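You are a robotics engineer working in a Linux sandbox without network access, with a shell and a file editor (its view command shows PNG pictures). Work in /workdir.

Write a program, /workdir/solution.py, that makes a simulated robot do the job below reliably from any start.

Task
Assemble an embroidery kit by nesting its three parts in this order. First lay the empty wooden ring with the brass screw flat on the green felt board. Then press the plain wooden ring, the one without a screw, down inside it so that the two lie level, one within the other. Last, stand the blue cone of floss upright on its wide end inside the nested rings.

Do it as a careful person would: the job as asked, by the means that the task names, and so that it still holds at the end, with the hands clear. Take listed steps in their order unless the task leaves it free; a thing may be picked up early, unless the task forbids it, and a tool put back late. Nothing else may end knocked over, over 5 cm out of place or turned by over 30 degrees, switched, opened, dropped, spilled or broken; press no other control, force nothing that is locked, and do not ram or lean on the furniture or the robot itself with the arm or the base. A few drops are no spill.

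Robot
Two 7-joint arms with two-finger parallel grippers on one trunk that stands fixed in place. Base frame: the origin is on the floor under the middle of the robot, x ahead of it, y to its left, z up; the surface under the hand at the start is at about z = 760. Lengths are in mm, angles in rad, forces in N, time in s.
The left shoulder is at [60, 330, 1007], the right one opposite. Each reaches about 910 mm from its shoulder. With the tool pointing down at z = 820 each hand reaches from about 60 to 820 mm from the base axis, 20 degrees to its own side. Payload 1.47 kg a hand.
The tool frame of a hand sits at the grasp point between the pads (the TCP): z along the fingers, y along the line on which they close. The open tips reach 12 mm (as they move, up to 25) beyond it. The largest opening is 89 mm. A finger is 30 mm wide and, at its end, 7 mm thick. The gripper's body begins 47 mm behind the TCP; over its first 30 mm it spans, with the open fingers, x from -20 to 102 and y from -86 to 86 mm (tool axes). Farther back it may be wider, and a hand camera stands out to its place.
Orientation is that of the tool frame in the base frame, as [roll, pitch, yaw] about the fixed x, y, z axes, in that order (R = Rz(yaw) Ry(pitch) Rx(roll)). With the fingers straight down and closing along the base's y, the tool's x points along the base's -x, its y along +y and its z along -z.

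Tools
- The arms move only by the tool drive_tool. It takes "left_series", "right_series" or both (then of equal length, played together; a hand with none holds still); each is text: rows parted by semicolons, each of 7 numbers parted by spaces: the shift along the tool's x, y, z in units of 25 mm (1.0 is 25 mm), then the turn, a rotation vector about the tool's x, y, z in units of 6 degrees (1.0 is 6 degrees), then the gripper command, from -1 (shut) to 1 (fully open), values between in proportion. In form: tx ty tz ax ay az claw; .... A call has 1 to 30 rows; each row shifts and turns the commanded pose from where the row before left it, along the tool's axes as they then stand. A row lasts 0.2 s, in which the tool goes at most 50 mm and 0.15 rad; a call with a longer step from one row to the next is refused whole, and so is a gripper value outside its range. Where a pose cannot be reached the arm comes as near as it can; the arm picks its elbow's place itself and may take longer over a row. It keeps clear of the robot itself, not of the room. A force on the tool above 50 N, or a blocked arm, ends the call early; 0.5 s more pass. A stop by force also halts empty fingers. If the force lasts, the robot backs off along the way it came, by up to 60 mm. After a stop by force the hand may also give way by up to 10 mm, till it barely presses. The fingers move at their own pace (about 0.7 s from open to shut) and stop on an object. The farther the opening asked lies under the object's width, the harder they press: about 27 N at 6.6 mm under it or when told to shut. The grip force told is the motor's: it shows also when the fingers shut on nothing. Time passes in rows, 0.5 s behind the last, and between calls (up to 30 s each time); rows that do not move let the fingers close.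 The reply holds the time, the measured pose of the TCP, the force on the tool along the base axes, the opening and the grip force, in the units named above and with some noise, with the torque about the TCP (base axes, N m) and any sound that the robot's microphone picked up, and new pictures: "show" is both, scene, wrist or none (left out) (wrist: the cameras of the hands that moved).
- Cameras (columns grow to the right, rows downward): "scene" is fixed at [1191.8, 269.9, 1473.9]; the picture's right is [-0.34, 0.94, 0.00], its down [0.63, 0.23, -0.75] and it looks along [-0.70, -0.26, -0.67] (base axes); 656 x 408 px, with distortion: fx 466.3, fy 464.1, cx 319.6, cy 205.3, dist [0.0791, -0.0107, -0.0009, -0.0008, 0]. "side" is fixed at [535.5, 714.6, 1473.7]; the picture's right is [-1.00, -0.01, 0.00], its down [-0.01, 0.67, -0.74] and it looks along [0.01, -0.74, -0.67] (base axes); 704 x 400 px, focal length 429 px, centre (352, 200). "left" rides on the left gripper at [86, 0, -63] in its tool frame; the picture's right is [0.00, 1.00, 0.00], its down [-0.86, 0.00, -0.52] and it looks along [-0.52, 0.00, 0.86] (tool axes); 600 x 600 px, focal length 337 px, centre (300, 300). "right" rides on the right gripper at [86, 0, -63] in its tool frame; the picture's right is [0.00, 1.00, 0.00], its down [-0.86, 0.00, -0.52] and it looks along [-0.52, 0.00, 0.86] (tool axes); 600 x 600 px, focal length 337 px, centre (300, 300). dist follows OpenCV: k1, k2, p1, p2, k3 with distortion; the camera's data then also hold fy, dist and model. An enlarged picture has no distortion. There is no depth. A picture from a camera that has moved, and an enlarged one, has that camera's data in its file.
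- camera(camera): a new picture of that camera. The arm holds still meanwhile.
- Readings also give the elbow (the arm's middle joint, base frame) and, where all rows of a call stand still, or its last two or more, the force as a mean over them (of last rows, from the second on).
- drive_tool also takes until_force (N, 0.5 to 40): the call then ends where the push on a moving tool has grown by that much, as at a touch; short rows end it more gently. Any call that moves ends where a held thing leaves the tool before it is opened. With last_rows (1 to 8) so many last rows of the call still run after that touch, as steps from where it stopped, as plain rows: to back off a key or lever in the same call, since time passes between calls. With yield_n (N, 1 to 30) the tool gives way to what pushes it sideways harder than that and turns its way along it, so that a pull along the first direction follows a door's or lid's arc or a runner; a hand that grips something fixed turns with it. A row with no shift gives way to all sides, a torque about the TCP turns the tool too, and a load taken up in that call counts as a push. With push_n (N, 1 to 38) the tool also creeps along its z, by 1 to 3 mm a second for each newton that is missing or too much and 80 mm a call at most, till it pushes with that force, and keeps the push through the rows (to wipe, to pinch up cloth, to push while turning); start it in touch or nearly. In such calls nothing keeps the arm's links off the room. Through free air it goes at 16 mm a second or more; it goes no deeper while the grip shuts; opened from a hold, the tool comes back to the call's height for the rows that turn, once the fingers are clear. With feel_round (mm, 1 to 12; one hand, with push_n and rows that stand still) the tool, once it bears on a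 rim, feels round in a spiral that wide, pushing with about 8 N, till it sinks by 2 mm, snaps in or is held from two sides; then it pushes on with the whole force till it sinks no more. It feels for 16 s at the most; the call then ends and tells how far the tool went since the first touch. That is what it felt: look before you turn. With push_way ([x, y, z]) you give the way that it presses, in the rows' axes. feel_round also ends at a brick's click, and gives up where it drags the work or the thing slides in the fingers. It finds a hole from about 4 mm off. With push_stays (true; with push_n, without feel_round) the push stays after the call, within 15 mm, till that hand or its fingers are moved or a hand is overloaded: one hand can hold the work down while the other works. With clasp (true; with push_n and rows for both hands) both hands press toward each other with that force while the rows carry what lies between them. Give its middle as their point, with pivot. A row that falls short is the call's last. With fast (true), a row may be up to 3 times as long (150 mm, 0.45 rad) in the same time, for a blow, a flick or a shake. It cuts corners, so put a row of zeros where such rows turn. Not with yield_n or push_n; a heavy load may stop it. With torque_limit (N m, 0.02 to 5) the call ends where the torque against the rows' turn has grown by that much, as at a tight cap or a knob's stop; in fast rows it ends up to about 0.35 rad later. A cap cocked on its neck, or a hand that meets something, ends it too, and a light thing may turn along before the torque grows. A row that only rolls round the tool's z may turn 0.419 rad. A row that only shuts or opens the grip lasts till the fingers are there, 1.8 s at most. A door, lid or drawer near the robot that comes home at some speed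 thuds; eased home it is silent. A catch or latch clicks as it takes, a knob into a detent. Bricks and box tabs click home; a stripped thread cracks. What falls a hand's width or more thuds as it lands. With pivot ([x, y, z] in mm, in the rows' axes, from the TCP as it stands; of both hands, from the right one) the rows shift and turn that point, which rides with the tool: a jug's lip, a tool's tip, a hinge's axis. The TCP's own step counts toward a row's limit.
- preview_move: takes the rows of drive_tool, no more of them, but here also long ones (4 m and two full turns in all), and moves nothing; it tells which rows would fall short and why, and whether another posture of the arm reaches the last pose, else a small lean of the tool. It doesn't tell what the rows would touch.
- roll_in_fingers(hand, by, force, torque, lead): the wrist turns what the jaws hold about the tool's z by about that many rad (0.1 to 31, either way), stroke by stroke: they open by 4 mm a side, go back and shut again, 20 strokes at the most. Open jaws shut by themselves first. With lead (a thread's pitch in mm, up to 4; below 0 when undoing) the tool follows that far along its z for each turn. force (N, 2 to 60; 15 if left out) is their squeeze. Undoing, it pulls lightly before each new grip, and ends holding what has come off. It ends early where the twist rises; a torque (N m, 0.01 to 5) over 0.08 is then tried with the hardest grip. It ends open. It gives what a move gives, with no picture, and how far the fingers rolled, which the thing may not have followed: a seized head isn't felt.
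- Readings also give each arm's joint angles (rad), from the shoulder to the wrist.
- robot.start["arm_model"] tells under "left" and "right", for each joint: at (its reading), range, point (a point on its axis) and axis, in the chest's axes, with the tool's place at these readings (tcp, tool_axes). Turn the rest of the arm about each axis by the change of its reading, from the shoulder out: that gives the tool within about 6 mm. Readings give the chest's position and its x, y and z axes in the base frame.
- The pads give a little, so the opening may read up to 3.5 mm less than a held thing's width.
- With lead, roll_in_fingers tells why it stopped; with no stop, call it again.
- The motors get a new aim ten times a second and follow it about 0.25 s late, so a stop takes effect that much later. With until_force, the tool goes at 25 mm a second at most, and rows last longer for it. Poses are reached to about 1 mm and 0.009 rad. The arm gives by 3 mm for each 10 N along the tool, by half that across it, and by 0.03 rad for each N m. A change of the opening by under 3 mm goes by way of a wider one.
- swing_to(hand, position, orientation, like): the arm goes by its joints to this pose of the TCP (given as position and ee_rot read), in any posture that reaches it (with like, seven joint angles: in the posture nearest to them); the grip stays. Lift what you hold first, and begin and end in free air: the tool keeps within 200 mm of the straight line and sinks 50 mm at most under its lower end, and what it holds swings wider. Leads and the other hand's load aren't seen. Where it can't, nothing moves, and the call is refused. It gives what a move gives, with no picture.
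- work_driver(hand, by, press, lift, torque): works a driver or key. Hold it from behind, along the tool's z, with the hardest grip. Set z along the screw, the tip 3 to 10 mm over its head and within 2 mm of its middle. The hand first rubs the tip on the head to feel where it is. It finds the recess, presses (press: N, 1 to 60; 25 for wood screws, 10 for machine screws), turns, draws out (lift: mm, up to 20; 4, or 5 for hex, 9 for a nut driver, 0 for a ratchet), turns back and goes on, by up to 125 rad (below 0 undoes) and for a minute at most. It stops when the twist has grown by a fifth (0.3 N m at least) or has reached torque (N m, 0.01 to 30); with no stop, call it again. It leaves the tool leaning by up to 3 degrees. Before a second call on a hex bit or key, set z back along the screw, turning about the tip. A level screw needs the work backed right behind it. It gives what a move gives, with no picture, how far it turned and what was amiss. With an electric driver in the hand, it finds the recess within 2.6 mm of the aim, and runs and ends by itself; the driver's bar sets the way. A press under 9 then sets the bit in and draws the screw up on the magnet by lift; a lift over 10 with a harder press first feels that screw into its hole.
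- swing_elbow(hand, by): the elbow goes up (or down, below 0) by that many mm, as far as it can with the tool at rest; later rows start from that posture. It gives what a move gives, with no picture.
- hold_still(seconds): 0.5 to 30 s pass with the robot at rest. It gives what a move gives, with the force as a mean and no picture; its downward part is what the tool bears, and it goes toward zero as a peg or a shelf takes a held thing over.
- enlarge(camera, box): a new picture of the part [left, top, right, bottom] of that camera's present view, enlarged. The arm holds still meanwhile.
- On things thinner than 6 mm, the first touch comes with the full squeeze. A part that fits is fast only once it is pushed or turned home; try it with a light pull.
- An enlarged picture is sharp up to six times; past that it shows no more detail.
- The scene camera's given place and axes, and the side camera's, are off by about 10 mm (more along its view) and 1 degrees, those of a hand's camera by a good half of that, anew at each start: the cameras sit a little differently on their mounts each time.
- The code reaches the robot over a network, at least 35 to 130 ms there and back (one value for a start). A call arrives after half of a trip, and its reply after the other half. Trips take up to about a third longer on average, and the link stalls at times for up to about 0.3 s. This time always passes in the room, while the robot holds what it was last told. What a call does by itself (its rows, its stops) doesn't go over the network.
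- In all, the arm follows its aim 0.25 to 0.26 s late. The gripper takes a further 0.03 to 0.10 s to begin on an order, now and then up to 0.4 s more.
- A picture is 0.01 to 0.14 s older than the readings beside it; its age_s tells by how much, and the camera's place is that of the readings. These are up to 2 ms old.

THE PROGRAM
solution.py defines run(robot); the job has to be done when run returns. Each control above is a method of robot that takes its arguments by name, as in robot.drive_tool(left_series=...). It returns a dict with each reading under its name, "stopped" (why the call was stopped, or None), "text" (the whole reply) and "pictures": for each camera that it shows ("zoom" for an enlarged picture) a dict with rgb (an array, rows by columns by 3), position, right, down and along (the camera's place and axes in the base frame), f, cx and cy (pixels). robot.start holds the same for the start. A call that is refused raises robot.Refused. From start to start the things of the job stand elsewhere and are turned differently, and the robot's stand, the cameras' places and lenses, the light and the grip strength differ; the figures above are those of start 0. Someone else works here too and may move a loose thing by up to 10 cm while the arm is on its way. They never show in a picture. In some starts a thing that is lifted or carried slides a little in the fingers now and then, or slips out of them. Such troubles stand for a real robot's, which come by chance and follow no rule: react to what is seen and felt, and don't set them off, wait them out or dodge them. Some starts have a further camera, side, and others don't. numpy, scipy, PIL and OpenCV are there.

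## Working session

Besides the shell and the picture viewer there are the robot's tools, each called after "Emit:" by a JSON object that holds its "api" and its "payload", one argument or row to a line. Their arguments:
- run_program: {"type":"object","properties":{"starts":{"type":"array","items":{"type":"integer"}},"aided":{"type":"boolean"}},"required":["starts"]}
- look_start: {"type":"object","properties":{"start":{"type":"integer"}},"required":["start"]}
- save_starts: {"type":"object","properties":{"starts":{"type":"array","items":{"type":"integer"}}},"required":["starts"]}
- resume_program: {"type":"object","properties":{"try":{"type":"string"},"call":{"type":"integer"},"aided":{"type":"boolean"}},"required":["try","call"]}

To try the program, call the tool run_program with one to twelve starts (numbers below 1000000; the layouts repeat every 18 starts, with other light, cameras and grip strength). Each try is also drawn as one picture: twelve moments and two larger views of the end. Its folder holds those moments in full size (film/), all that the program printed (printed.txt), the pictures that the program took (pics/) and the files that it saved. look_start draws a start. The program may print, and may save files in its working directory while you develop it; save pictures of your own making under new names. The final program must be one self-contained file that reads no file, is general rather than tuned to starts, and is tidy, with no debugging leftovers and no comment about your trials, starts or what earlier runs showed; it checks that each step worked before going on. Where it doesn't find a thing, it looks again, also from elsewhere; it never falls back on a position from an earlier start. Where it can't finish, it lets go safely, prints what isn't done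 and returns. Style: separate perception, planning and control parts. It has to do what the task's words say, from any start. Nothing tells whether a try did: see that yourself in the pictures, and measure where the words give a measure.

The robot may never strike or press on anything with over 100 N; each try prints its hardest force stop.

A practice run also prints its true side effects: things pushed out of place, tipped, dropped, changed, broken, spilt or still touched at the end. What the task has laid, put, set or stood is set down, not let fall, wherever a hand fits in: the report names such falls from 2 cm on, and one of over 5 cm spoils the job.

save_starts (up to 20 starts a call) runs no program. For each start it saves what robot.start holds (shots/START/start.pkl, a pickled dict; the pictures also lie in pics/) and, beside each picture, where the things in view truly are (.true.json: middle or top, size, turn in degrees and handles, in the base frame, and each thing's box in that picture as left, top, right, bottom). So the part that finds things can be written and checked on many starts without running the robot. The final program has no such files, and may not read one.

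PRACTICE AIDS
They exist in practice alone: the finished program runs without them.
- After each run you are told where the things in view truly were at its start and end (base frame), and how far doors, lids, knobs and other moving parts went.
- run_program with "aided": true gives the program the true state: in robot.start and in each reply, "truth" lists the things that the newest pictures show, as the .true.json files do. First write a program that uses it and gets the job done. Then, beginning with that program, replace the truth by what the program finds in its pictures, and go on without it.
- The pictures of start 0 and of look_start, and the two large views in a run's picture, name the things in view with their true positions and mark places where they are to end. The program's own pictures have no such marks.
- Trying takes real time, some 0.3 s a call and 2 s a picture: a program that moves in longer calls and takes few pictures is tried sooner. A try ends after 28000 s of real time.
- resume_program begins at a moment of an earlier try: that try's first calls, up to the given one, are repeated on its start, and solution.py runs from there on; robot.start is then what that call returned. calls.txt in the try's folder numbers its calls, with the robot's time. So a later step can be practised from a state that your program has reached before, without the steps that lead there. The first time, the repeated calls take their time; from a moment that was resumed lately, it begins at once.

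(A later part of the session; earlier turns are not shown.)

```bash
cd /workdir/runs/002_start0; ls . pics film; cut -c1-420 printed.txt | grep -v '^$' | head -120; head -8 calls.txt | cut -c1-200
```

```text
.:
calls.txt
film
film.png
log.pkl
pics
printed.txt
solution.py

film:
00_0s.png
01_7s.png
02_7s.png
03_13s.png
04_18s.png
05_18s.png
06_23s.png
07_23s.png
08_30s.png
09_36s.png
10_36s.png
11_37s.png

pics:
000_left.json
000_left.png
000_right.json
000_right.png
000_scene.json
000_scene.png
000_side.json
000_side.png
002_left.json
002_left.png
003_zoom.json
003_zoom.png
005_left.json
005_left.png
035_left.json
035_left.png
040_left.json
040_left.png
042_left.json
042_left.png
046_right.json
046_right.png
048_right.json
048_right.png
[{'name': 'outer hoop ring', 'centre': [548.0, 253.0, 765.0], 'size': [70.0, 149.0, 10.0], 'yaw': -90.0, 'tilt': 0, 'foot_top_z': [760.0, 770.0]}, {'name': 'felt bead board', 'centre': [566.0, 9.0, 764.0], 'size': [160.0, 200.0, 8.0], 'yaw': 16.0, 'tilt': 0, 'foot_top_z': [760.0, 768.0]}, {'name': 'inner hoop ring', 'centre': [503.0, -310.0, 765.0], 'size': [129.0, 129.0, 10.0], 'yaw': -10.0, 'tilt': 0, 'foot_top_z':
left t=1.7 at [522.6 289.1 899.5] err [-0.4  1.1 -0.5] [ 0.27  0.2  -0.2 ] gap 88.9 F [ 0.2 -0.2  0.5] stop None q [0.923, 0.098, -0.848, 2.168, 0.086, 0.915, -2.82]
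clock: 1.7
left_position: [522.6, 289.1, 899.5]
left_ee_rot: [3.136, -0.002, -2.845]
left_wrist_force: [0.2, -0.2, 0.5]
left_ft_torque: [-0.01, 0.02, 0.01]
left_finger_gap: 88.9
left_gripper_force: 0.1
left_joint angles: [0.923, 0.098, -0.848, 2.168, 0.086, 0.915, -2.82]
left_elbow: [128.4, 305.7, 1294.3]
right_position: [454.7, -86.1, 995.7]
right_ee_rot: [3.142, 0.0, -3.141]
right_wrist_force: [0.3, 0.4, 0.2]
right_ft_torque: [0.01, 0.02, -0.02]
right_finger_gap: 88.7
right_gripper_force: 0.0
right_joint angles: [0.48, -0.037, 0.072, 1.998, 0.003, 1.178, -2.59]
right_elbow: [96.5, -308.0, 1300.8]
left joints allow a turn about the tool's z of: [0.175, -6.283]
chest position: [-0.1, 0.2, 1007.1]
chest axes: [[1.0, -0.0001, 0.0], [0.0001, 1.0, 0.0], [0.0, 0.0, 1.0]]
taken dict_keys(['stopped', 'text', 'taken', 'truth', 'pictures'])
3.00 times; it has an f, cx and cy of its own {'position': array([440.5, 264.3, 963.4]), 'right': array([-0.29,  0.96,  0.01]), 'down': array([0.82, 0.25, 0.52]), 'along': array([ 0.49,  0.15, -0.86]), 'f': 1010.4, 'cx': 300.0, 'cy': 300.0, 'age_s': 0.094, 'rgb': (600, 600, 3)}
left t=2.7 at [544.6 287.1 829.8] err [ 1.6 -0.9 -0.2] [-0.36 -0.11  0.21] gap 88.9 F [ 0.1 -0.6  0.2] stop None q [0.84, 0.346, -0.778, 2.147, 0.358, 0.773, -3.007]
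left grip 1 gap 88.9 0.0 [544.2 287.  829.6] [ 0.9  0.2 -1. ]
left t=4.3 at [542.3 287.9 795.3] err [-0.7 -0.1  0.3] [0. 0. 0.] gap 88.9 F [-0.1 -0.1  0.5] stop None q [0.74, 0.396, -0.665, 2.173, 0.398, 0.684, -3.037]
left t=6.6 at [541.8 287.8 782.4] err [-1.2 -0.2 22.4] [0.11 0.03 0.11] gap 88.9 F [-0.8  0.7  0.8] stop stopped in row 9 (left hand): the force on the tool changed by as much as was asked; the commanded pose now lies on the row's line, as far along as the tool got q [0.609, 0.394, -0.525, 2.182, 0.34, 0.639, -2.995]
clock: 6.6
left_position: [541.8, 287.8, 782.4]
left_ee_rot: [-3.135, 0.002, -2.836]
left_wrist_force: [-0.8, 0.7, 0.8]
left_ft_torque: [0.02, 0.01, 0.01]
left_finger_gap: 88.9
left_gripper_force: 0.1
left_joint angles: [0.609, 0.394, -0.525, 2.182, 0.34, 0.639, -2.995]
left_elbow: [200.2, 262.4, 1260.8]
right_position: [454.6, -86.0, 995.7]
right_ee_rot: [3.142, 0.0, -3.141]
right_wrist_force: [-0.4, 0.5, -0.5]
right_ft_torque: [-0.01, 0.0, -0.01]
right_finger_gap: 88.7
right_gripper_force: 0.1
right_joint angles: [0.48, -0.037, 0.072, 1.998, 0.003, 1.18, -2.59]
right_elbow: [96.5, -308.0, 1300.8]
left joints allow a turn about the tool's z of: [0.175, -6.283]
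chest position: [-0.1, 0.2, 1007.1]
chest axes: [[1.0, 0.0, 0.0], [0.0, 1.0, 0.0], [0.0, 0.0, 1.0]]
stopped in row 9 (left hand): the force on the tool changed by as much as was asked; the commanded pose now lies on the row's line, as far along as the tool got
  still [541.8 287.8 782.5] [-0.5 -1.1  0.6]
left t=8.4 at [543.4 287.9 799.3] err [ 0.4 -0.1 -0.7] [-0.11 -0.03 -0.  ] gap 88.9 F [0.1 0.3 0.3] stop None q [0.618, 0.358, -0.541, 2.175, 0.304, 0.675, -2.971]
left grip 0 gap 43.9 0.0 [543.7 287.8 799.4] [-0.6 -0.5 -0.4]
left t=10.3 at [543.1 287.7 795.6] err [ 0.1 -0.3  0.6] [0. 0. 0.] gap 43.9 F [-0.2  0.1  0.1] stop None q [0.614, 0.365, -0.536, 2.176, 0.311, 0.667, -2.974]
left t=11.5 at [543.5 287.4 793.4] err [ 0.5 -0.6 33.4] [0. 0. 0.] gap 44.3 F [ 0.1 -0.1  0.5] stop stopped in row 4 (left hand): the force on the tool changed by as much as was asked; the commanded pose now lies on the row's line, as far along as the tool got q [0.609, 0.37, -0.529, 2.175, 0.314, 0.661, -2.978]
  still [543.4 287.5 793.4] [-0.1  0.  -0.1]
left t=13.3 at [542.8 288.6 799.4] err [-0.2  0.6 -0.6] [0. 0. 0.] gap 44.2 F [-0.2  0.1 -0.7] stop None q [0.613, 0.354, -0.536, 2.176, 0.3, 0.674, -2.969]
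left grip -0.5 gap 22.4 0.0 [542.8 288.7 799.3] [-1.  -0.3 -0.4]
left t=15.2 at [543.1 288.5 795.4] err [0.1 0.5 0.4] [0. 0. 0.] gap 22.4 F [-0.5 -0.3  0.5] stop None q [0.607, 0.363, -0.529, 2.176, 0.309, 0.665, -2.974]
left t=16.1 at [543.1 288.4 795.3] err [ 0.1  0.4 35.3] [0. 0. 0.] gap 21.6 F [-0.1  0.3  0.5] stop stopped in row 2 (left hand): the force on the tool changed by as much as was asked; the commanded pose now lies on the row's line, as far along as the tool got q [0.606, 0.365, -0.527, 2.175, 0.307, 0.667, -2.972]
  still [543.1 288.4 795.3] [ 0.3 -0.6  0.3]
left t=17.9 at [542.7 288.3 799.5] err [-0.3  0.3 -0.5] [ 0.   -0.   -0.11] gap 22.6 F [ 0.8 -0.2  0.3] stop None q [0.609, 0.353, -0.532, 2.176, 0.297, 0.674, -2.967]
left grip -0.8 gap 8.3 0.0 [542.9 288.3 799.8] [-0.9  0.2 -0.3]
left t=19.6 at [542.7 287.6 795.6] err [-0.3 -0.4  0.6] [ 0.03 -0.11  0.11] gap 8.3 F [ 0.1 -0.1  0.9] stop None q [0.606, 0.361, -0.525, 2.18, 0.304, 0.663, -2.969]
left t=20.7 at [543.7 287.8 795.1] err [ 0.7 -0.2 35.1] [-0.03  0.11 -0.  ] gap 8.3 F [ 0.3  0.5 -0.6] stop stopped in row 3 (left hand): the force on the tool changed by as much as was asked; the commanded pose now lies on the row's line, as far along as the tool got q [0.6, 0.365, -0.522, 2.175, 0.304, 0.667, -2.971]
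  still [543.7 287.7 795.1] [ 0.  -0.2  1. ]
left t=22.5 at [542.4 287.8 799.6] err [-0.6 -0.2 -0.4] [0. 0. 0.] gap 8.3 F [-0.4 -0.1  0.3] stop None q [0.606, 0.351, -0.527, 2.178, 0.293, 0.674, -2.964]
left grip -1 gap 0.0 21.8 [542.4 287.8 799.5] [ 0.1  0.  -0.8]
left t=24.2 at [542.6 287.8 795.4] err [-0.4 -0.2  0.4] [-0.    0.    0.11] gap 0.0 F [-0.4 -0.8 -0.1] stop None q [0.6, 0.361, -0.52, 2.178, 0.3, 0.665, -2.969]
left t=25.3 at [542.8 287.8 794.4] err [-0.2 -0.2 34.4] [ 0.   -0.   -0.11] gap 0.0 F [-0.6 -0.4  0.4] stop stopped in row 3 (left hand): the force on the tool changed by as much as was asked; the commanded pose now lies on the row's line, as far along as the tool got q [0.597, 0.363, -0.517, 2.178, 0.302, 0.661, -2.969]
  still [542.1 287.4 794.4] [-0.2 -0.2 -0.1]
left t=27.1 at [542.9 288.  799.4] err [-0.1  0.  -0.6] [0. 0. 0.] gap 0.0 F [ 0.5  0.4 -0.3] stop None q [0.6, 0.351, -0.522, 2.176, 0.29, 0.674, -2.962]
left grip 1 gap 88.8 0.0 [543.  288.  799.3] [ 0.5 -0.1  0.3]
left t=29.6 at [545.9 285.4 903.6] err [ 2.9 -2.6  3.6] [ 0.03 -0.11  0.  ] gap 88.8 F [ 0.2 -1.1 -0.5] stop None q [0.634, 0.148, -0.564, 2.08, 0.106, 0.932, -2.827]
left t=30.9 at [675.1 362.8 896.1] err [ 0.1  2.8 -3.9] [ 0.05  0.14 -0.31] gap 88.8 F [ 0.1 -0.1 -0.2] stop None q [0.295, 0.606, -0.464, 1.471, 0.283, 1.134, -3.065]
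left t=32.7 at [693.1 339.1 850.7] err [-1.9 -0.9  0.7] [-0.01  0.12  0.22] gap 88.8 F [ 0.8 -0.9  0.4] stop None q [0.466, 0.494, -0.478, 2.072, -0.038, 0.065, -2.7]
left t=34.2 at [625.4 342.5 949.9] err [ 0.4  2.5 -0.1] [-0.13 -0.28  0.21] gap 88.8 F [-0.4  0.2 -0.6] stop None q [0.244, 0.344, -0.314, 1.667, 0.117, 1.147, -2.937]
right t=36.2 at [ 483.  -310.1  899. ] err [ 0.  -0.1 -1. ] [ 0.14  0.14 -0.09] gap 88.7 F [-0.3  0.6  0.2] stop None q [0.232, -0.063, -0.185, 2.318, -0.01, 0.888, -2.784]
right t=37.2 at [ 503.8 -309.5  829.2] err [ 0.8  0.5 -0.8] [-0.25 -0.1  -0.03] gap 88.7 F [ 0.  -0.1  0.3] stop None q [0.227, 0.133, -0.18, 2.321, 0.03, 0.689, -2.813]
right hand would fall short: row 1 (row 1: the arm is stretched; short by 211.0 mm and 0.0 rad; no clear posture reaches the last pose from here)
{'stopped': None, 'text': 'every row is in reach', 'every row is in reach': '', 'truth': [{'name': 'outer hoop ring', 'centre': [595.0, 305.0, 765.0], 'size': [70.0, 149.0, 10.0], 'yaw': -72.0, 'tilt': 0, 'foot_top_z': [760.0, 770.0]}, {'name': 'felt bead board', 'centre': [566.0, 9.0, 764.0], 'size': [160.0, 200.0, 8.0], 'yaw': 16.0, 'tilt': 0, 'foot_top_z': [760.0, 768.0]}, {'name': 'inner hoop ring', 'centre': [50
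{'stopped': None, 'text': 'right hand would fall short: row 1 (row 1: joint 7 at its end (1 is at the shoulder); short by 0.0 mm and 0.401 rad; another posture of the arm reaches the last pose)', 'right hand would fall short': 'row 1 (row 1: joint 7 at its end (1 is at the shoulder); short by 0.0 mm and 0.401 rad; another posture of the arm reaches the last pose)', 'truth': [{'name': 'outer hoop ring', 'centre': [595
1 1.7 s drive_tool
2 1.7 s camera
3 1.8 s enlarge
4 2.7 s drive_tool
5 2.8 s camera
6 3.5 s drive_tool
7 4.3 s drive_tool
8 6.6 s drive_tool
```

```bash
cd /workdir/runs/002_start0/pics; python3 -c "
from PIL import Image
fs=['002_left','003_zoom','035_left','040_left','042_left','048_right']
im=Image.new('RGB',(1800,1200))
for j,f in enumerate(fs): im.paste(Image.open(f+'.png'),((j%3)*600,(j//3)*600))
im.save('/tmp/a.png')"
```

```text
(no output)
```

View /tmp/a.png

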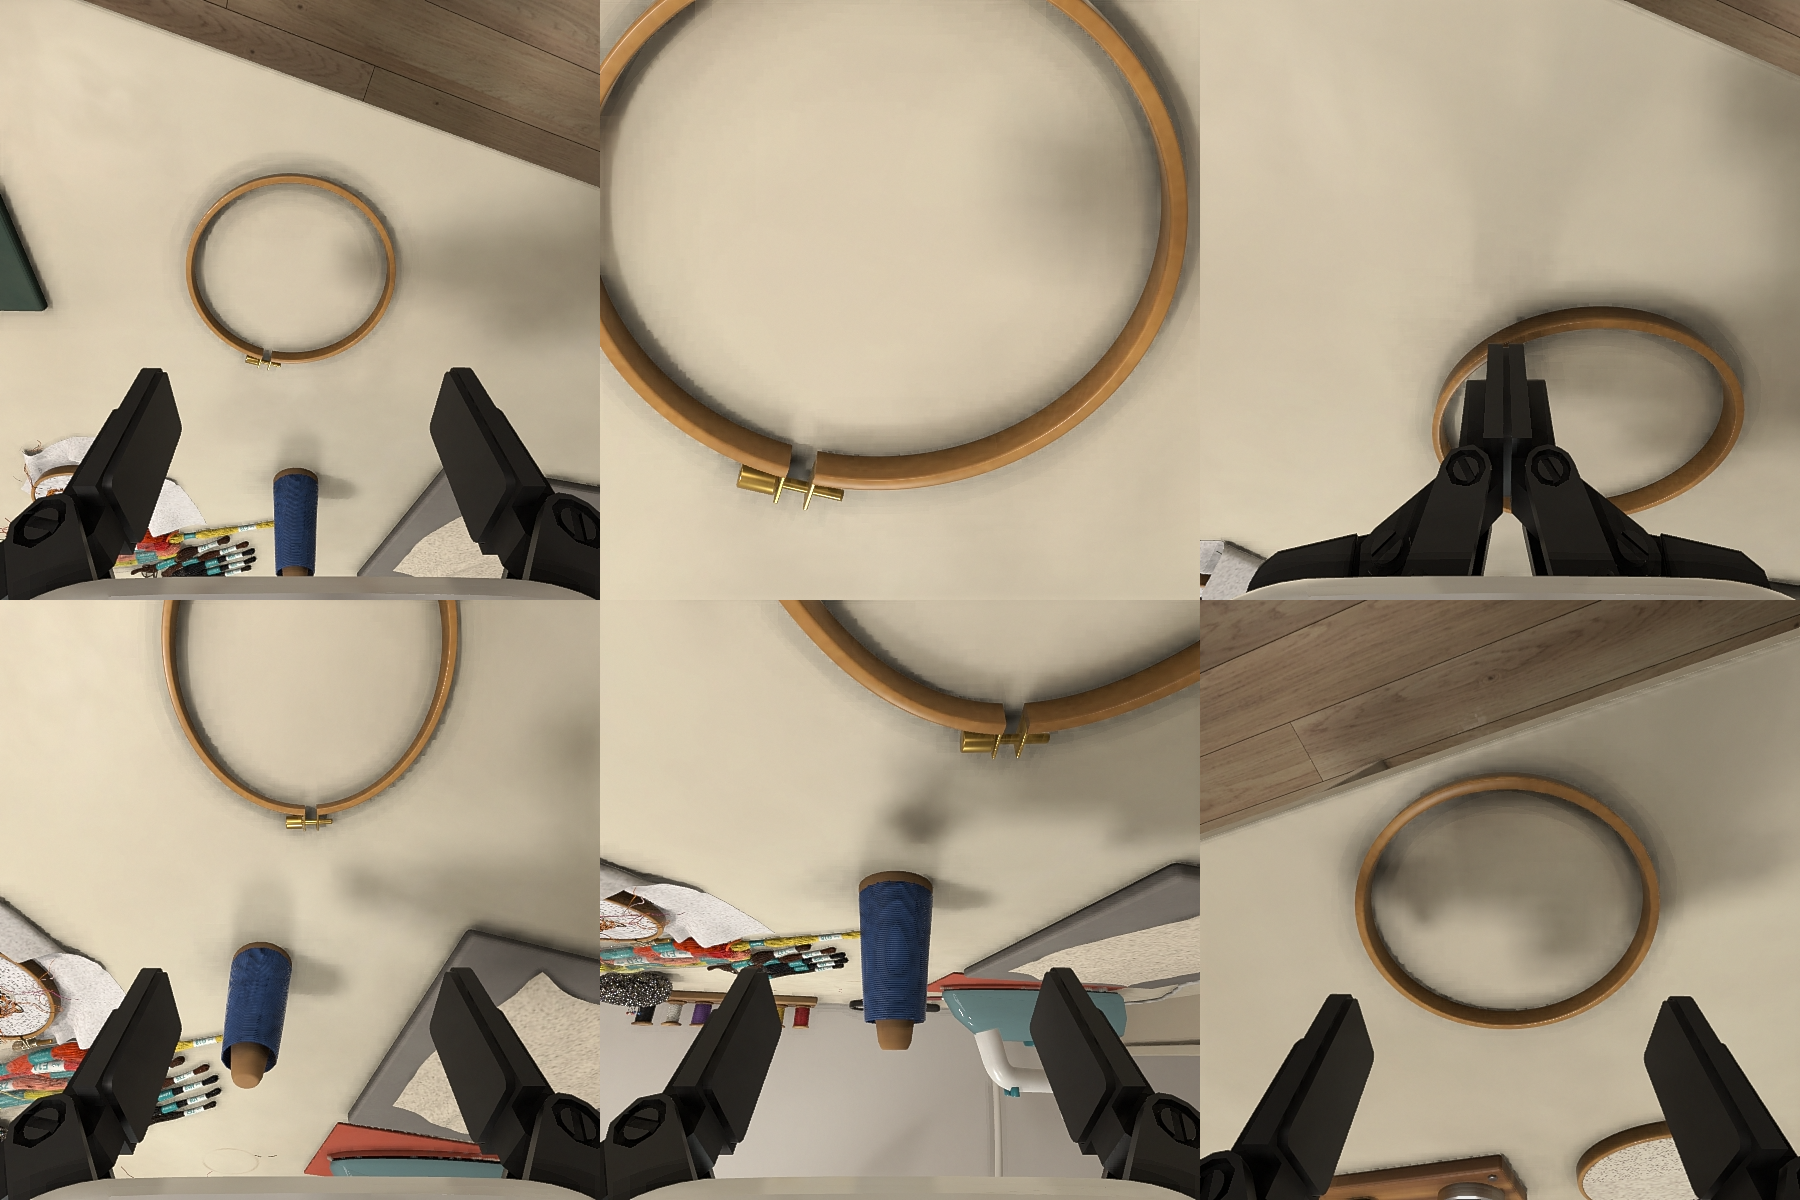

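```bash
cd /workdir && cat > dev/base.py <<'E'
import numpy as np, pickle
from scipy.spatial.transform import Rotation as Rot
np.set_printoptions(precision=2, suppress=True, linewidth=160)
def down(yaw, tilt=0.0, roll=0.0):
    return Rot.from_euler('z', yaw).as_matrix() @ Rot.from_rotvec([roll, -tilt, 0]).as_matrix() @ np.diag([-1., 1, -1])
class Arm:
    def __init__(s, robot, side):
        s.robot, s.side, s.claw = robot, side, 1.0
        s.take(robot.start)
        s.cmd = np.r_[s.p, 0, 0, 0]
    def take(s, r):
        s.r = r
        s.p = np.array(r[s.side+'_position'], float)
        s.R = Rot.from_euler('xyz', r[s.side+'_ee_rot']).as_matrix()
        s.gap = r[s.side+'_finger_gap']; s.F = np.array(r[s.side+'_wrist_force'])
        return r
    def go(s, p, yaw=None, tilt=0., roll=0., step=35., turn=0.12, claw=None, hold=0, ease=True, quiet=False, **kw):
        if claw is not None: s.claw = claw
        a = s.cmd; b = np.r_[p, a[3] if yaw is None else yaw, tilt, roll]
        n = max(1, int(np.ceil(max(np.linalg.norm((b-a)[:3])/step, np.linalg.norm((b-a)[3:])/turn))))
        w = np.ones(n)
        if ease and n > 1: w = np.r_[0.35, 0.7, np.ones(n-1), 0.6, 0.25]
        t = np.r_[0, np.cumsum(w)/w.sum()]
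        rows = []
        for t0, t1 in zip(t, t[1:]):
            u, v = a+(b-a)*t0, a+(b-a)*t1
            Ru, Rv = down(*u[3:]), down(*v[3:])
            rows.append([*(Ru.T@(v-u)[:3]/25), *(np.degrees(Rot.from_matrix(Ru.T@Rv).as_rotvec())/6), s.claw])
        rows += [[0]*6+[s.claw]]*hold
        for i in range(0, len(rows), 30):
            r = s.take(s.robot.drive_tool(**{s.side+'_series': ';'.join(' '.join('%.5f' % v for v in q) for q in rows[i:i+30])}, **kw))
            if r['stopped']: break
        s.cmd = b
        if r['stopped']:
            d = (b-a)[:3]; f = (s.p-a[:3])@d/(d@d) if d@d else 1
            s.cmd = a+(b-a)*f
        if not quiet: print(s.side[0], 't=%.1f' % r['clock'], 'at', s.p, 'err', s.p-s.cmd[:3], np.degrees(Rot.from_matrix(s.R@down(*s.cmd[3:]).T).as_rotvec()), 'gap', s.gap, 'F', s.F, (r['stopped'] or '')[:90], 'q7', r[s.side+'_joint angles'][6], [l for l in r['text'].split('\n') if 'sound' in l or 'hear' in l])
        return r
    def grip(s, claw):
        s.claw = claw
        r = s.take(s.robot.drive_tool(**{s.side+'_series': '0 0 0 0 0 0 %f' % claw}))
        print(s.side[0], 'grip', claw, 'gap', s.gap, r[s.side+'_gripper_force'], s.p, s.F)
        return r
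def truth(r):
    return {t['name']: t for t in reversed(r['truth']) if not (t['name'] == 'floss cone' and t['centre'][1] < -380)}
LOG = []
def snap(arm, tag, box=None):
    r = arm.robot.camera(camera=arm.side) if box is None else arm.robot.enlarge(camera=arm.side, box=box)
    pic = list(r['pictures'].values())[0]
    LOG.append(dict(tag=tag, side=arm.side, pic=pic, p=arm.p, R=arm.R, gap=arm.gap, truth=r.get('truth')))
    pickle.dump(LOG, open('log.pkl', 'wb'))
    T = truth(r)
    print('  snap', tag, [(n[:5], T[n].get('centre', T[n].get('top')), T[n].get('tilt')) for n in ('outer ring', 'outer hoop ring', 'inner hoop ring', 'floss cone') if n in T])
    return T
E
cat > dev/e2.py <<'E'
def unit(a): return np.array([np.cos(a), np.sin(a), 0])
def views(A, c, sg, tag):
    for yaw, z, back in ((0.6, 900, 20), (1.6, 850, 10), (2.9, 880, 30), (1.6, 950, 0)):
        A.go(np.r_[c[:2], z]-unit(sg*yaw)*back, sg*yaw, hold=1)
        T = snap(A, tag)
    return T
def run(robot):
    T = truth(robot.start)
    L, R = Arm(robot, 'left'), Arm(robot, 'right')
    R.go([400, -400, 1000], -0.6)
    T = views(L, np.array(T['outer ring']['top']), 1, 'outer')
    o = np.array(T['outer ring']['top']); b = np.array(T['felt bead board']['centre'])
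    yaw = np.radians(60); ty = unit(yaw+np.pi/2)
    g = o+68*ty
    L.go([*g[:2], 810], yaw, claw=-0.4, hold=1); snap(L, 'pre')
    L.go([*g[:2], 790], yaw)
    L.go([*g[:2], 775], step=2, ease=False, until_force=3); z0 = L.cmd[2]
    L.go([*g[:2], z0+2]); L.grip(-1); snap(L, 'grip')
    L.go([*g[:2], z0+40], step=15, hold=1); snap(L, 'held_outer')
    yaw = np.radians(10); ty = unit(yaw+np.pi/2); g = b+68*ty
    L.go([*g[:2], z0+40], yaw, step=25, hold=1); snap(L, 'held_outer_board')
    L.go([*g[:2], z0+15], step=15)
    L.go([*g[:2], z0], step=2, ease=False, until_force=3)
    L.grip(-0.5); snap(L, 'rel')
    L.go([*g[:2], 860]); L.go([b[0]-10, b[1], 880], hold=1, claw=1); snap(L, 'outer_on_board')
    L.go([420, 380, 1000], 0.6)
    T = views(R, np.array(T['inner hoop ring']['centre']), -1, 'inner')
    i = np.array(T['inner hoop ring']['centre'])
    yaw = np.radians(-45); ty = unit(yaw+np.pi/2); g = i-62.5*ty
    R.go([*g[:2], 810], yaw, claw=-0.4, hold=1); snap(R, 'pre')
    R.go([*g[:2], 790], yaw)
    R.go([*g[:2], 775], step=2, ease=False, until_force=3); z0 = R.cmd[2]
    R.go([*g[:2], z0+5.5]); R.grip(-1); snap(R, 'grip')
    R.go([*g[:2], z0+45], step=15, hold=1); T = snap(R, 'held_inner')
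    o = np.array(T['outer ring']['top']); off = np.array(T['inner hoop ring']['centre'])-R.p
    g = o-off
    R.go([*g[:2], z0+60], step=25, hold=1); T = snap(R, 'hover')
    R.go([*g[:2], z0+28], step=15, hold=1); T = snap(R, 'hover_low')
    R.go([*g[:2], z0+10], step=2, ease=False, until_force=3); T = snap(R, 'inserted')
    R.grip(-0.7); snap(R, 'released')
    R.go([*g[:2], 830]); R.go([o[0]-10, o[1], 870], hold=1, claw=1); snap(R, 'nested')
    for k in (0, 2.1, 4.2):
        g = o+63*unit(k)
        R.go([*g[:2], 815], claw=-1); R.go([*g[:2], 795], step=2, ease=False, until_force=6); R.go([*g[:2], 820], quiet=True)
    R.go([400, -400, 1000], -0.6, claw=1)
    c = np.array(T['floss cone']['centre']); yaw = 0.4; tilt = 0.45
    ax = down(yaw, tilt)[:, 2]
    g = np.r_[c[:2], 825]
    L.go(g-ax*130, yaw, tilt, hold=1); T = snap(L, 'cone'); c = np.array(T['floss cone']['centre']); g = np.r_[c[:2], 825]
    L.go(g-ax*70, yaw, tilt, hold=1); snap(L, 'cone')
    L.go(g, yaw, tilt, step=15); snap(L, 'cone_in')
    L.grip(-1); snap(L, 'cone_grip')
    L.go(g+[0, 0, 40], yaw, tilt, step=15, hold=1); snap(L, 'cone_held')
    L.go([*o[:2], 865], -0.2, tilt, step=25, hold=1); snap(L, 'cone_over')
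    L.go([*o[:2], 840], -0.2, tilt, step=10)
    L.go([*o[:2], 825], -0.2, tilt, step=2, ease=False, until_force=3)
    L.grip(1); snap(L, 'cone_rel')
    L.go(L.cmd[:3]-down(-0.2, tilt)[:, 2]*100, -0.2, tilt, hold=1); snap(L, 'end')
E
cat dev/base.py dev/e2.py > solution.py
```

```text
(no output)
```

Emit:
{"api": "run_program", "payload": {
  "starts": [1],
  "aided": true
}}

```text
start 1: the program ran to its end; ended at 119 s after 85 calls; force stops 2, the hardest at 50 N; side effects: none; picture: runs/003_start1/film.png
truly, at the start (base frame, mm): outer hoop ring middle [538.0, 441.0, 765.0], turned 51.0 degrees; felt bead board middle [464.0, -28.0, 764.0], turned -20.0 degrees; inner hoop ring middle [448.0, -283.0, 765.0], turned 31.0 degrees; outer ring top [520.0, 411.0, 760.0], turned 51.0 degrees; floss cone middle [726.0, 358.0, 808.0], turned -149.0 degrees; outer ring screw middle [466.0, 463.0, 765.0], turned to 0.0 degrees (shut 0.0, open 2880.0); outer ring half middle [493.0, 377.0, 765.0], turned to 0.0 degrees (shut 0.0, open 3.0); linen cloth middle [786.0, 184.0, 764.0]; tiger embroidery hoop middle [814.0, 152.0, 767.0], turned -90.0 degrees
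truly, at the end (base frame, mm): outer hoop ring middle [538.0, 441.0, 765.0], turned 51.0 degrees; felt bead board middle [464.0, -34.0, 764.0], turned -19.0 degrees; inner hoop ring middle [464.0, 140.0, 765.0], turned 43.0 degrees; outer ring top [520.0, 411.0, 760.0], turned 51.0 degrees; floss cone middle [726.0, 358.0, 808.0], turned -149.0 degrees; outer ring screw middle [465.0, 463.0, 765.0], turned to 0.0 degrees (shut 0.0, open 2880.0); outer ring half middle [493.0, 377.0, 765.0], turned to 0.0 degrees (shut 0.0, open 3.0); linen square middle [779.0, 645.0, 773.0]; wool pressing mat middle [775.0, 650.0, 766.0], turned -88.0 degrees; winder crank middle [684.0, -630.0, 823.0], turned to 0.0 degrees (shut 0.0, open 360.0); butter floss skein middle [842.0, 304.0, 766.0], turned -90.0 degrees; linen cloth middle [786.0, 184.0, 764.0]; winder chuck middle [715.0, -530.0, 806.0], turned to 0.0 degrees (shut 0.0, open 360.0); tiger embroidery hoop middle [814.0, 152.0, 767.0], turned -90.0 degrees; rust floss skein middle [926.0, 292.0, 764.0], turned -90.0 degrees; navy floss skein middle [935.0, 304.0, 767.0], turned -90.0 degrees
truly, parts that move: outer ring screw turns from 0 (shut) to 2880 (open) degrees: 0 at the start, 0 to 0 on the way, 0 at the end; outer ring half turns from 0 (shut) to 3 (open) degrees: 0 at the start, 0 to 0 on the way, 0 at the end; winder crank turns from 0 (shut) to 360 (open) degrees: 0 at the start, 0 to 0 on the way, 0 at the end; hoop thumb screw turns from -360 (shut) to 360 (open) degrees: -0 at the start, -0 to -0 on the way, -0 at the end; winder chuck turns from 0 (shut) to 360 (open) degrees: 0 at the start, 0 to 0 on the way, 0 at the end
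.21 0.34 0.08] gap 89.1 F [-0.2 -0.5  0.6]  q7 -3.058 []
l t=99.5 at [406.4 305.4 942.7] err [-267.52  -30.58    0.64] [  -0.37    0.62 -110.07] gap 88.5 F [0.9 1.  0.5]  q7 0.457 []
  snap cone [('outer', [520.0, 411.0, 760.0], None), ('outer', [538.0, 441.0, 765.0], 0), ('inner', [464.0, 140.0, 765.0], 0), ('floss', [726.0, 358.0, 808.0], 0)]
l t=101.5 at [407.8 279.3 888.7] err [-290.16  -66.84    0.67] [  -0.37    0.62 -110.07] gap 88.5 F [-0.3  0.1  0.5]  q7 0.548 []
  snap cone [('outer', [520.0, 411.0, 760.0], None), ('outer', [538.0, 441.0, 765.0], 0), ('inner', [464.0, 140.0, 765.0], 0), ('floss', [726.0, 358.0, 808.0], 0)]
l t=103.9 at [408.9 248.6 825.1] err [-317.1 -109.4    0.1] [  -0.39    0.48 -110.05] gap 88.5 F [ 0.9 -0.1 -0.1]  q7 0.653 []
  snap cone_in [('outer', [520.0, 411.0, 760.0], None), ('outer', [538.0, 441.0, 765.0], 0), ('inner', [464.0, 140.0, 765.0], 0), ('floss', [726.0, 358.0, 808.0], 0)]
l grip -1 gap 0.0 22.5 [408.9 248.8 825.2] [-0.4 -0.2 -0.5]
  snap cone_grip [('outer', [520.0, 411.0, 760.0], None), ('outer', [538.0, 441.0, 765.0], 0), ('inner', [464.0, 140.0, 765.0], 0), ('floss', [726.0, 358.0, 808.0], 0)]
l t=107.7 at [410.  248.1 864. ] err [-316.  -109.9   -1. ] [  -0.37    0.62 -110.07] gap 0.0 F [1.6 0.3 0.1]  q7 0.656 []
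  snap cone_held [('outer', [520.0, 411.0, 760.0], None), ('outer', [538.0, 441.0, 765.0], 0), ('inner', [464.0, 140.0, 765.0], 0), ('floss', [726.0, 358.0, 808.0], 0)]
l t=111.1 at [529.9 422.8 865.7] err [ 9.9 11.8  0.7] [  -0.45    0.37 -109.97] gap 0.0 F [-0.3 -0.2 -1.1]  q7 -0.047 []
  snap cone_over [('outer', [520.0, 411.0, 760.0], None), ('outer', [538.0, 441.0, 765.0], 0), ('inner', [464.0, 140.0, 765.0], 0), ('floss', [726.0, 358.0, 808.0], 0)]
l t=113.1 at [529.9 423.3 840. ] err [ 9.9 12.3  0. ] [  -0.45    0.37 -109.97] gap 0.0 F [-0.1 -1.1  0.3]  q7 -0.051 []
l t=115.3 at [530.4 423.7 824.2] err [10.4 12.7 -0.8] [  -0.45    0.37 -109.97] gap 0.0 F [-0.1 -1.1 -1.5]  q7 -0.051 []
l grip 1 gap 88.7 0.0 [530.4 423.6 824.3] [0.2 0.  0.4]
  snap cone_rel [('outer', [520.0, 411.0, 760.0], None), ('outer', [538.0, 441.0, 765.0], 0), ('inner', [464.0, 140.0, 765.0], 0), ('floss', [726.0, 358.0, 808.0], 0)]
l t=118.8 at [552.4 460.8 915.4] err [75.03 41.16  0.36] [  -0.33    0.42 -110.37] gap 88.7 F [-0.6  0.3  0.5]  q7 -0.012 []
  snap end [('outer', [520.0, 411.0, 760.0], None), ('outer', [538.0, 441.0, 765.0], 0), ('inner', [464.0, 140.0, 765.0], 0), ('floss', [726.0, 358.0, 808.0], 0)]
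```

```bash
cd /workdir/runs/003_start1; grep -v snap printed.txt | cut -c1-230 | head -42
```

```text
r t=3.8 at [ 400.3 -401.4  999.7] err [ 0.3 -1.4 -0.3] [ 0.08 -0.05 -0.15] gap 88.8 F [-0.3 -0.4  0. ]  q7 -2.616 []
l t=6.4 at [504.2 400.1 900.8] err [0.71 0.39 0.8 ] [-0.14  0.04  0.03] gap 88.9 F [ 0.4 -1.  -0.2]  q7 3.061 []
l t=8.4 at [510.7 399.7 881.6] err [-9.59 -1.3  31.6 ] [  0.25   0.02 -35.95] gap 88.9 F [-0.3 -0.2  1.2]  q7 3.063 []
l t=9.5 at [510.6 400.1 881.7] err [-38.53  -3.72   1.7 ] [   0.09    0.15 -110.43] gap 88.9 F [ 0.7 -0.4 -0.1]  q7 3.061 []
l t=13.2 at [527.6 425.3 952.2] err [ 7.6 14.3  2.2] [  -0.09   -0.06 -110.67] gap 88.9 F [0.5 0.  0.2]  q7 1.74 []
l t=15.9 at [581.8 467.9 810.8] err [120.69  22.9    0.8 ] [  -0.39    0.17 -110.17] gap 27.1 F [-0.4 -0.3 -0.3]  q7 1.244 []
l t=17.0 at [581.5 468.2 795.1] err [120.39  23.2    0.  ] [  -0.39    0.1  -110.17] gap 27.1 F [ 0.8 -0.3  0.8] stopped in row 1 (left hand): the force on the tool passed its limit at 50 N (the readings q7 1.246 []
l t=18.0 at [581.6 468.3 795.1] err [120.49  23.3    0.  ] [  -0.39    0.1  -110.17] gap 27.1 F [-0.6  0.1  1. ] stopped in row 2 (left hand): the force on the tool changed by as much as was asked; the c q7 1.246 []
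l t=18.8 at [580.9 467.4 796.9] err [119.79  22.4   -0.2 ] [  -0.25    0.11 -110.17] gap 27.1 F [-1.2  0.2 -0.1]  q7 1.246 []
l grip -1 gap 0.0 22.4 [580.9 467.4 796.9] [0.2 0.1 0. ]
l t=22.1 at [581.6 468.3 835.1] err [120.49  23.3    0.  ] [  -0.25    0.11 -110.17] gap 0.0 F [-0.5  0.8 -0.3]  q7 1.241 []
l t=27.0 at [204.  616.4 838.1] err [-248.19  577.43    3.  ] [  -0.17   -0.02 -110.02] gap 0.0 F [ 0.3  0.  -0.8]  q7 -0.684 []
l t=28.7 at [203.5 617.1 812.8] err [-248.69  578.13    2.7 ] [  -0.17   -0.02 -110.02] gap 0.0 F [-0.7 -1.4 -0.3]  q7 -0.679 []
l t=30.9 at [203.7 617.  797.2] err [-248.49  578.03    2.1 ] [  -0.17   -0.02 -110.02] gap 0.0 F [ 0.1  0.3 -0.4]  q7 -0.674 []
l grip -0.5 gap 22.1 0.0 [203.6 617.  797.2] [-0.2 -0.2  0. ]
l t=33.6 at [203.6 617.  862.9] err [-248.59  578.03    2.9 ] [  -0.08    0.08 -110.02] gap 22.1 F [-0.1  0.2  0.2]  q7 -0.691 []
l t=35.4 at [139.2 637.3 882.1] err [-314.8  665.3    2.1] [  -0.41    0.41 -110.07] gap 88.5 F [ 0.1  0.8 -0.6]  q7 -0.888 []
l t=39.4 at [ 537.   527.7 1000.3] err [117.  147.7   0.3] [  -0.3     0.47 -110.21] gap 88.5 F [-0.1 -0.6  0. ]  q7 0.63 []
r t=41.7 at [ 431.9 -272.7  899. ] err [ 0.41 -0.99 -1.  ] [ 0.03 -0.02 -0.03] gap 88.8 F [ 0.4  0.5 -1.9]  q7 -2.356 []
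r t=45.1 at [ 447.9 -274.9  848.9] err [-0.39 -1.9  -1.1 ] [-0.11  0.21 -0.03] gap 88.8 F [ 0.4  0.6 -0.3]  q7 -1.395 []
r t=48.8 at [ 476.7 -276.6  879.3] err [-0.43 -0.78 -0.7 ] [ 0.09  0.02 -0.15] gap 88.8 F [ 0.1  0.4 -0.4]  q7 -0.113 []
r t=52.6 at [ 448.3 -284.1  949.2] err [ 0.3 -1.1 -0.8] [ 0.12  0.09 -0.15] gap 88.8 F [0.9 0.4 0.5]  q7 -1.396 []
r t=55.5 at [ 404.3 -328.1  808.4] err [ 0.49 -0.91 -1.6 ] [-0.06  0.06 -0.13] gap 26.9 F [ 0.3 -0.2  0. ]  q7 -2.304 []
r t=56.5 at [ 403.2 -327.9  789.3] err [-0.61 -0.71 -0.7 ] [ 0.02  0.15 -0.24] gap 26.9 F [-0.3 -0.5  0.1]  q7 -2.323 []
r t=57.8 at [ 404.4 -328.1  785. ] err [ 0.59 -0.91  0.  ] [-0.06  0.06 -0.24] gap 26.9 F [-0.4  0.1 -0.3] stopped in row 4 (right hand): the force on the tool changed by as much as was asked; the  q7 -2.332 []
r t=58.5 at [ 404.2 -327.9  790.7] err [ 0.39 -0.71  0.2 ] [-0.06  0.06 -0.24] gap 26.9 F [0.1 0.5 0.3]  q7 -2.323 []
r grip -1 gap 6.1 26.9 [ 404.2 -327.9  790.6] [ 0.5  0.2 -1.3]
r t=61.9 at [ 404.7 -329.4  830. ] err [ 0.89 -2.21  0.  ] [-0.06  0.06 -0.24] gap 6.1 F [0.4 0.2 0.1]  q7 -2.288 []
r t=67.8 at [456.2 154.6 841.6] err [ -19.5 -213.    -3.4] [ 0.15  0.02 -0.07] gap 6.1 F [-0.5  0.6  0.2]  q7 -1.426 []
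r t=69.9 at [456.1 154.5 809.5] err [ -19.6 -213.1   -3.5] [ 0.15  0.02 -0.07] gap 6.1 F [-0.3  0.   0.6]  q7 -1.421 []
r t=72.5 at [456.6 154.9 791.3] err [ -19.1 -212.7   -3.7] [ 0.15  0.02 -0.07] gap 6.1 F [-0.4  0.9 -0.4]  q7 -1.417 []
r grip -0.7 gap 12.8 0.1 [456.6 154.9 791.4] [ 0.3  0.1 -0.1]
r t=75.3 at [456.2 154.  825.4] err [ -19.5 -213.6   -4.6] [ 0.15  0.02 -0.07] gap 12.8 F [-0.8 -0.1 -0.4]  q7 -1.419 []
r t=77.0 at [460.  157.3 829.5] err [ -50.  -253.7  -40.5] [ 0.23 -0.06 -0.07] gap 88.3 F [ 0.4  0.  -0.8]  q7 -1.421 []
r t=79.0 at [522.2 155.4 784.7] err [ -36.58 -255.6   -48.55] [-0.19  0.35 -0.18] gap 0.0 F [-0.4  0.1  0.2] stopped in row 6 (right hand): the force on the tool passed its limit at 50 N (the reading q7 -1.496 []
r t=80.4 at [523.4 156.3 784.6] err [ -47.24 -254.7   -29.92] [-0.15  0.15 -0.18] gap 0.0 F [ 2.  -0.9  2. ] stopped in row 4 (right hand): the force on the tool changed by as much as was asked; the  q7 -1.496 []
r t=83.7 at [450.  204.  784.7] err [ -38.19 -261.38  -30.3 ] [-0.1   0.27 -0.18] gap 0.0 F [-0.5  0.1  0.2]  q7 -1.087 []
r t=85.2 at [450.8 204.2 784.6] err [ -37.39 -261.18    0.  ] [-0.1   0.27 -0.18] gap 0.0 F [-0.5  0.   0. ] stopped in row 4 (right hand): the force on the tool changed by as much as was asked; the  q7 -1.091 []
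r t=88.0 at [450.   97.5 784.5] err [ -39.11 -258.59  -30.5 ] [ 0.27 -0.02  0.1 ] gap 0.0 F [-0.8  3.9  7. ]  q7 -1.119 []
r t=89.1 at [450.3  96.5 784.3] err [ -38.81 -259.59    0.  ] [ 0.06 -0.06 -0.01] gap 0.0 F [ 0.3 -0.4  1.6] stopped in row 3 (right hand): the force on the tool changed by as much as was asked; the  q7 -1.117 []
r t=96.5 at [ 362.4 -660.6  995.3] err [ -37.6 -260.6   -4.7] [0.21 0.34 0.08] gap 89.1 F [-0.2 -0.5  0.6]  q7 -3.058 []
l t=99.5 at [406.4 305.4 942.7] err [-267.52  -30.58    0.64] [  -0.37    0.62 -110.07] gap 88.5 F [0.9 1.  0.5]  q7 0.457 []
```

```bash
cd /workdir; python3 -c "
import pickle,numpy as np
np.set_printoptions(precision=2,suppress=True,linewidth=200,sign=' ')
for i in range(18):
    s=pickle.load(open(f'shots/{i}/start.pkl','rb'))
    print(i,np.array(s['left_joint angles']),np.array(s['right_joint angles']), s['arm_model']['left']['axis'][0], s['arm_model']['right']['axis'][6], s['arm_model']['left']['point'][0])
"; grep -n "stop" runs/003_start1/calls.txt | head -3
```

```text
0 [ 0.89 -0.49 -0.67  2.12 -0.3   1.43 -2.81] [ 0.48 -0.04  0.07  2.    0.    1.18 -2.59] [0.0, 0.0, -1.0] [0.0, -0.0001, -1.0] [60.0, 330.0, 0.0]
1 [-0.67 -0.38  0.34  2.13  0.12  1.38  2.77] [ 0.58  0.21  0.16  1.65 -0.03  1.29 -2.39] [0.0, 0.0, -1.0] [0.0002, -0.0001, -1.0] [60.0, 330.0, 0.0]
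2 [-0.64 -0.42  0.44  2.3   0.18  1.24  2.85] [ 0.49  0.13  0.2   1.59 -0.03  1.42 -2.45] [0.0, 0.0, -1.0] [0.0, 0.0, -1.0] [60.0, 330.0, 0.0]
3 [ 0.69 -0.27 -0.25  2.07 -0.07  1.34 -2.68] [ 1.43 -0.49 -0.82  2.01 -0.36  1.49 -2.44] [0.0, 0.0, -1.0] [0.0007, -0.0002, -1.0] [60.0, 330.0, 0.0]
4 [ 1.06 -0.58 -0.59  2.14 -0.31  1.51 -2.57] [ 0.58 -0.11 -0.07  2.01 -0.01  1.24 -2.63] [0.0, 0.0, -1.0] [0.0001, 0.0, -1.0] [60.0, 330.0, 0.0]
5 [ 1.09 -0.78 -0.61  2.21 -0.41  1.6  -2.53] [ 0.81 -0.27 -0.14  2.05 -0.04  1.36 -2.47] [0.0, 0.0, -1.0] [0.0, 0.0, -1.0] [60.0, 330.0, 0.0]
6 [-0.48 -0.11  0.24  1.89  0.03  1.36  2.9 ] [ 0.56 -0.09 -0.05  2.1  -0.01  1.13 -2.63] [0.0, 0.0, -1.0] [0.0001, 0.0, -1.0] [60.0, 330.0, 0.0]
7 [ 1.27 -0.68 -0.98  2.26 -0.56  1.34 -2.58] [-0.9   0.72  1.55  1.8  -0.74  1.39 -2.33] [0.0, 0.0, -1.0] [0.0001, 0.0, -1.0] [60.0, 330.0, 0.0]
8 [ 0.64 -0.42 -0.27  2.11 -0.11  1.44 -2.74] [ 0.86 -0.3  -0.2   2.06 -0.06  1.38 -2.46] [0.0, 0.0, -1.0] [0.0, 0.0, -1.0] [60.0, 330.0, 0.0]
9 [ 1.88 -0.82 -1.42  1.74 -0.81  1.56 -2.61] [ 1.07 -0.38 -0.39  2.07 -0.14  1.43 -2.41] [0.0, 0.0, -1.0] [0.0, 0.0, -1.0] [60.0, 330.0, 0.0]
10 [ 1.15 -0.5  -1.    2.16 -0.43  1.29 -2.81] [ 0.63 -0.18  0.06  1.94  0.01  1.38 -2.46] [0.0, 0.0, -1.0] [-0.0001, -0.0001, -1.0] [60.0, 330.0, 0.0]
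11 [-1.32 -0.43  0.76  2.17  0.3   1.31  2.46] [ 0.46  0.13  0.23  1.76 -0.03  1.25 -2.44] [0.0, 0.0, -1.0] [0.0001, 0.0, -1.0] [60.0, 330.0, 0.0]
12 [ 0.68 -0.29 -0.26  2.21 -0.08  1.21 -2.69] [ 0.36 -0.01  0.08  2.    0.    1.15 -2.7 ] [0.0, 0.0, -1.0] [0.0013, 0.0003, -1.0] [60.0, 330.0, 0.0]
13 [-1.22 -0.62  0.76  2.15  0.41  1.48  2.54] [ 0.54  0.16  0.17  1.62 -0.03  1.36 -2.43] [0.0, 0.0, -1.0] [0.0, -0.0003, -1.0] [60.0, 330.0, 0.0]
14 [ 0.7  -0.14 -0.21  2.13 -0.03  1.15 -2.64] [ 1.45 -0.4  -0.87  2.1  -0.31  1.32 -2.45] [0.0, 0.0, -1.0] [0.0001, 0.0, -1.0] [60.0, 330.0, 0.0]
15 [ 1.12 -0.53 -0.97  2.16 -0.45  1.33 -2.8 ] [ 0.51 -0.01  0.07  1.93  0.    1.22 -2.56] [0.0, 0.0, -1.0] [0.0001, 0.0, -1.0] [60.0, 330.0, 0.0]
16 [ 1.25 -0.52 -1.05  2.06 -0.45  1.38 -2.78] [ 0.84 -0.33 -0.19  2.06 -0.06  1.41 -2.48] [0.0, 0.0, -1.0] [0.0, 0.0, -1.0] [60.0, 330.0, 0.0]
17 [ 1.24 -0.71 -0.95  2.27 -0.58  1.38 -2.59] [ 0.57 -0.11 -0.06  2.01 -0.01  1.24 -2.62] [0.0, 0.0, -1.0] [0.0001, 0.0, -1.0] [60.0, 330.0, 0.0]
```

Emit:
{"api": "save_starts", "payload": {
  "starts": [18,19,20,21,22,23,24,25,26,27,28,29,30,31,32,33,34,35]
}}

```text
shots/18: start.pkl, pics/000_scene.true.json, pics/000_right.true.json, pics/000_left.true.json, pics/000_side.true.json
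shots/19: start.pkl, pics/000_scene.true.json, pics/000_right.true.json, pics/000_left.true.json, pics/000_side.true.json
shots/20: start.pkl, pics/000_scene.true.json, pics/000_right.true.json, pics/000_left.true.json, pics/000_side.true.json
shots/21: start.pkl, pics/000_scene.true.json, pics/000_right.true.json, pics/000_left.true.json, pics/000_side.true.json
shots/22: start.pkl, pics/000_scene.true.json, pics/000_right.true.json, pics/000_left.true.json, pics/000_side.true.json
shots/23: start.pkl, pics/000_scene.true.json, pics/000_right.true.json, pics/000_left.true.json, pics/000_side.true.json
shots/24: start.pkl, pics/000_scene.true.json, pics/000_right.true.json, pics/000_left.true.json, pics/000_side.true.json
shots/25: start.pkl, pics/000_scene.true.json, pics/000_right.true.json, pics/000_left.true.json, pics/000_side.true.json
shots/26: start.pkl, pics/000_scene.true.json, pics/000_right.true.json, pics/000_left.true.json, pics/000_side.true.json
shots/27: start.pkl, pics/000_scene.true.json, pics/000_right.true.json, pics/000_left.true.json, pics/000_side.true.json
shots/28: start.pkl, pics/000_scene.true.json, pics/000_right.true.json, pics/000_left.true.json, pics/000_side.true.json
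shots/29: start.pkl, pics/000_scene.true.json, pics/000_right.true.json, pics/000_left.true.json, pics/000_side.true.json
shots/30: start.pkl, pics/000_scene.true.json, pics/000_right.true.json, pics/000_left.true.json, pics/000_side.true.json
shots/31: start.pkl, pics/000_scene.true.json, pics/000_right.true.json, pics/000_left.true.json, pics/000_side.true.json
shots/32: start.pkl, pics/000_scene.true.json, pics/000_right.true.json, pics/000_left.true.json, pics/000_side.true.json
shots/33: start.pkl, pics/000_scene.true.json, pics/000_right.true.json, pics/000_left.true.json, pics/000_side.true.json
shots/34: start.pkl, pics/000_scene.true.json, pics/000_right.true.json, pics/000_left.true.json, pics/000_side.true.json
shots/35: start.pkl, pics/000_scene.true.json, pics/000_right.true.json, pics/000_left.true.json, pics/000_side.true.json
```

```bash
cd /workdir; python3 -c "
import pickle,json,numpy as np
for i in (0,1,5,15):
  for j in (i,i+18):
    s=pickle.load(open(f'shots/{j}/start.pkl','rb'))
    T={t['name']:t for t in reversed(json.load(open(f'shots/{j}/pics/000_scene.true.json'))['things'])}
    print(j,list(s['pictures']),s['left_position'],s['pictures']['scene']['position'],[T[n].get('centre') for n in ('felt bead board','inner hoop ring','outer hoop ring','floss cone')])
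"
python3 - <<'E'
s=open('/workdir/dev/base.py').read()
s=s.replace("""        s.cmd = np.r_[s.p, 0, 0, 0]
""","""        s.cmd = np.r_[s.p, 0, 0, 0]
        s.sg = 1 if side == 'left' else -1
        if robot.start[side+'_joint angles'][6] > 0: s.cmd[3] = s.sg*2*np.pi
""")
s=s.replace("""        if not quiet: print""","""        bad = np.linalg.norm(s.p-s.cmd[:3]) > 8 or np.linalg.norm(Rot.from_matrix(s.R@down(*s.cmd[3:]).T).as_rotvec()) > 0.05
        if not quiet or bad: print""")
s=s.replace("""if 'sound' in l or 'hear' in l])
        return r""","""if 'sound' in l or 'hear' in l])
        if bad: raise RuntimeError(r['text'])
        s.cmd[:3] += 0.5*(s.p-s.cmd[:3])
        return r""")
open('/workdir/dev/base.py','w').write(s)
s=open('/workdir/dev/e2.py').read()
s=s.replace("((0.6, 900, 20), (1.6, 850, 10), (2.9, 880, 30), (1.6, 950, 0))","((2.9, 880, 30), (1.6, 950, 0), (1.9, 850, 10), (0.8, 900, 20))")
s=s.replace("yaw = np.radians(10); ty","yaw = np.radians(0); ty").replace("yaw = 0.4; tilt","yaw = 0.6; tilt")
open('/workdir/dev/e2.py','w').write(s)
E
cat dev/base.py dev/e2.py > solution.py
```

```text
0 ['scene', 'right', 'left', 'side'] [431.3, 315.1, 1063.1] [1191.8  269.9 1473.9] [[566.0, 9.0, 764.0], [503.0, -310.0, 765.0], [548.0, 253.0, 765.0], [775.0, 360.0, 808.0]]
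18 ['scene', 'right', 'left', 'side'] [368.4, 280.2, 1081.0] [1193.6 -355.5 1419.4] [[566.0, 9.0, 764.0], [503.0, -310.0, 765.0], [548.0, 253.0, 765.0], [775.0, 360.0, 808.0]]
1 ['scene', 'right', 'left', 'side'] [422.9, 425.7, 1059.4] [1122.3 -428.8 1446. ] [[464.0, -28.0, 764.0], [448.0, -283.0, 765.0], [538.0, 441.0, 765.0], [726.0, 358.0, 808.0]]
19 ['scene', 'right', 'left', 'side'] [470.0, 424.5, 1081.0] [ 756.4 -603.  1554.7] [[464.0, -28.0, 764.0], [448.0, -283.0, 765.0], [538.0, 441.0, 765.0], [726.0, 358.0, 808.0]]
5 ['scene', 'right', 'left', 'side'] [364.5, 285.1, 1081.0] [ 975.3  424.4 1523.3] [[570.0, -20.0, 764.0], [403.0, -379.0, 765.0], [430.0, 170.0, 765.0], [684.0, 371.0, 808.0]]
23 ['scene', 'right', 'left', 'side'] [401.6, 229.8, 1077.9] [1052.   300.5 1530.6] [[570.0, -20.0, 764.0], [403.0, -379.0, 765.0], [430.0, 170.0, 765.0], [684.0, 371.0, 808.0]]
15 ['scene', 'right', 'left', 'side'] [457.6, 348.6, 1013.4] [1155.1 -548.2 1389.9] [[534.0, -57.0, 764.0], [495.0, -306.0, 765.0], [517.0, 260.0, 765.0], [860.0, 395.0, 808.0]]
33 ['scene', 'right', 'left', 'side'] [498.3, 361.9, 995.8] [ 962.8 -480.2 1614.7] [[534.0, -57.0, 764.0], [495.0, -306.0, 765.0], [517.0, 260.0, 765.0], [860.0, 395.0, 808.0]]
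```

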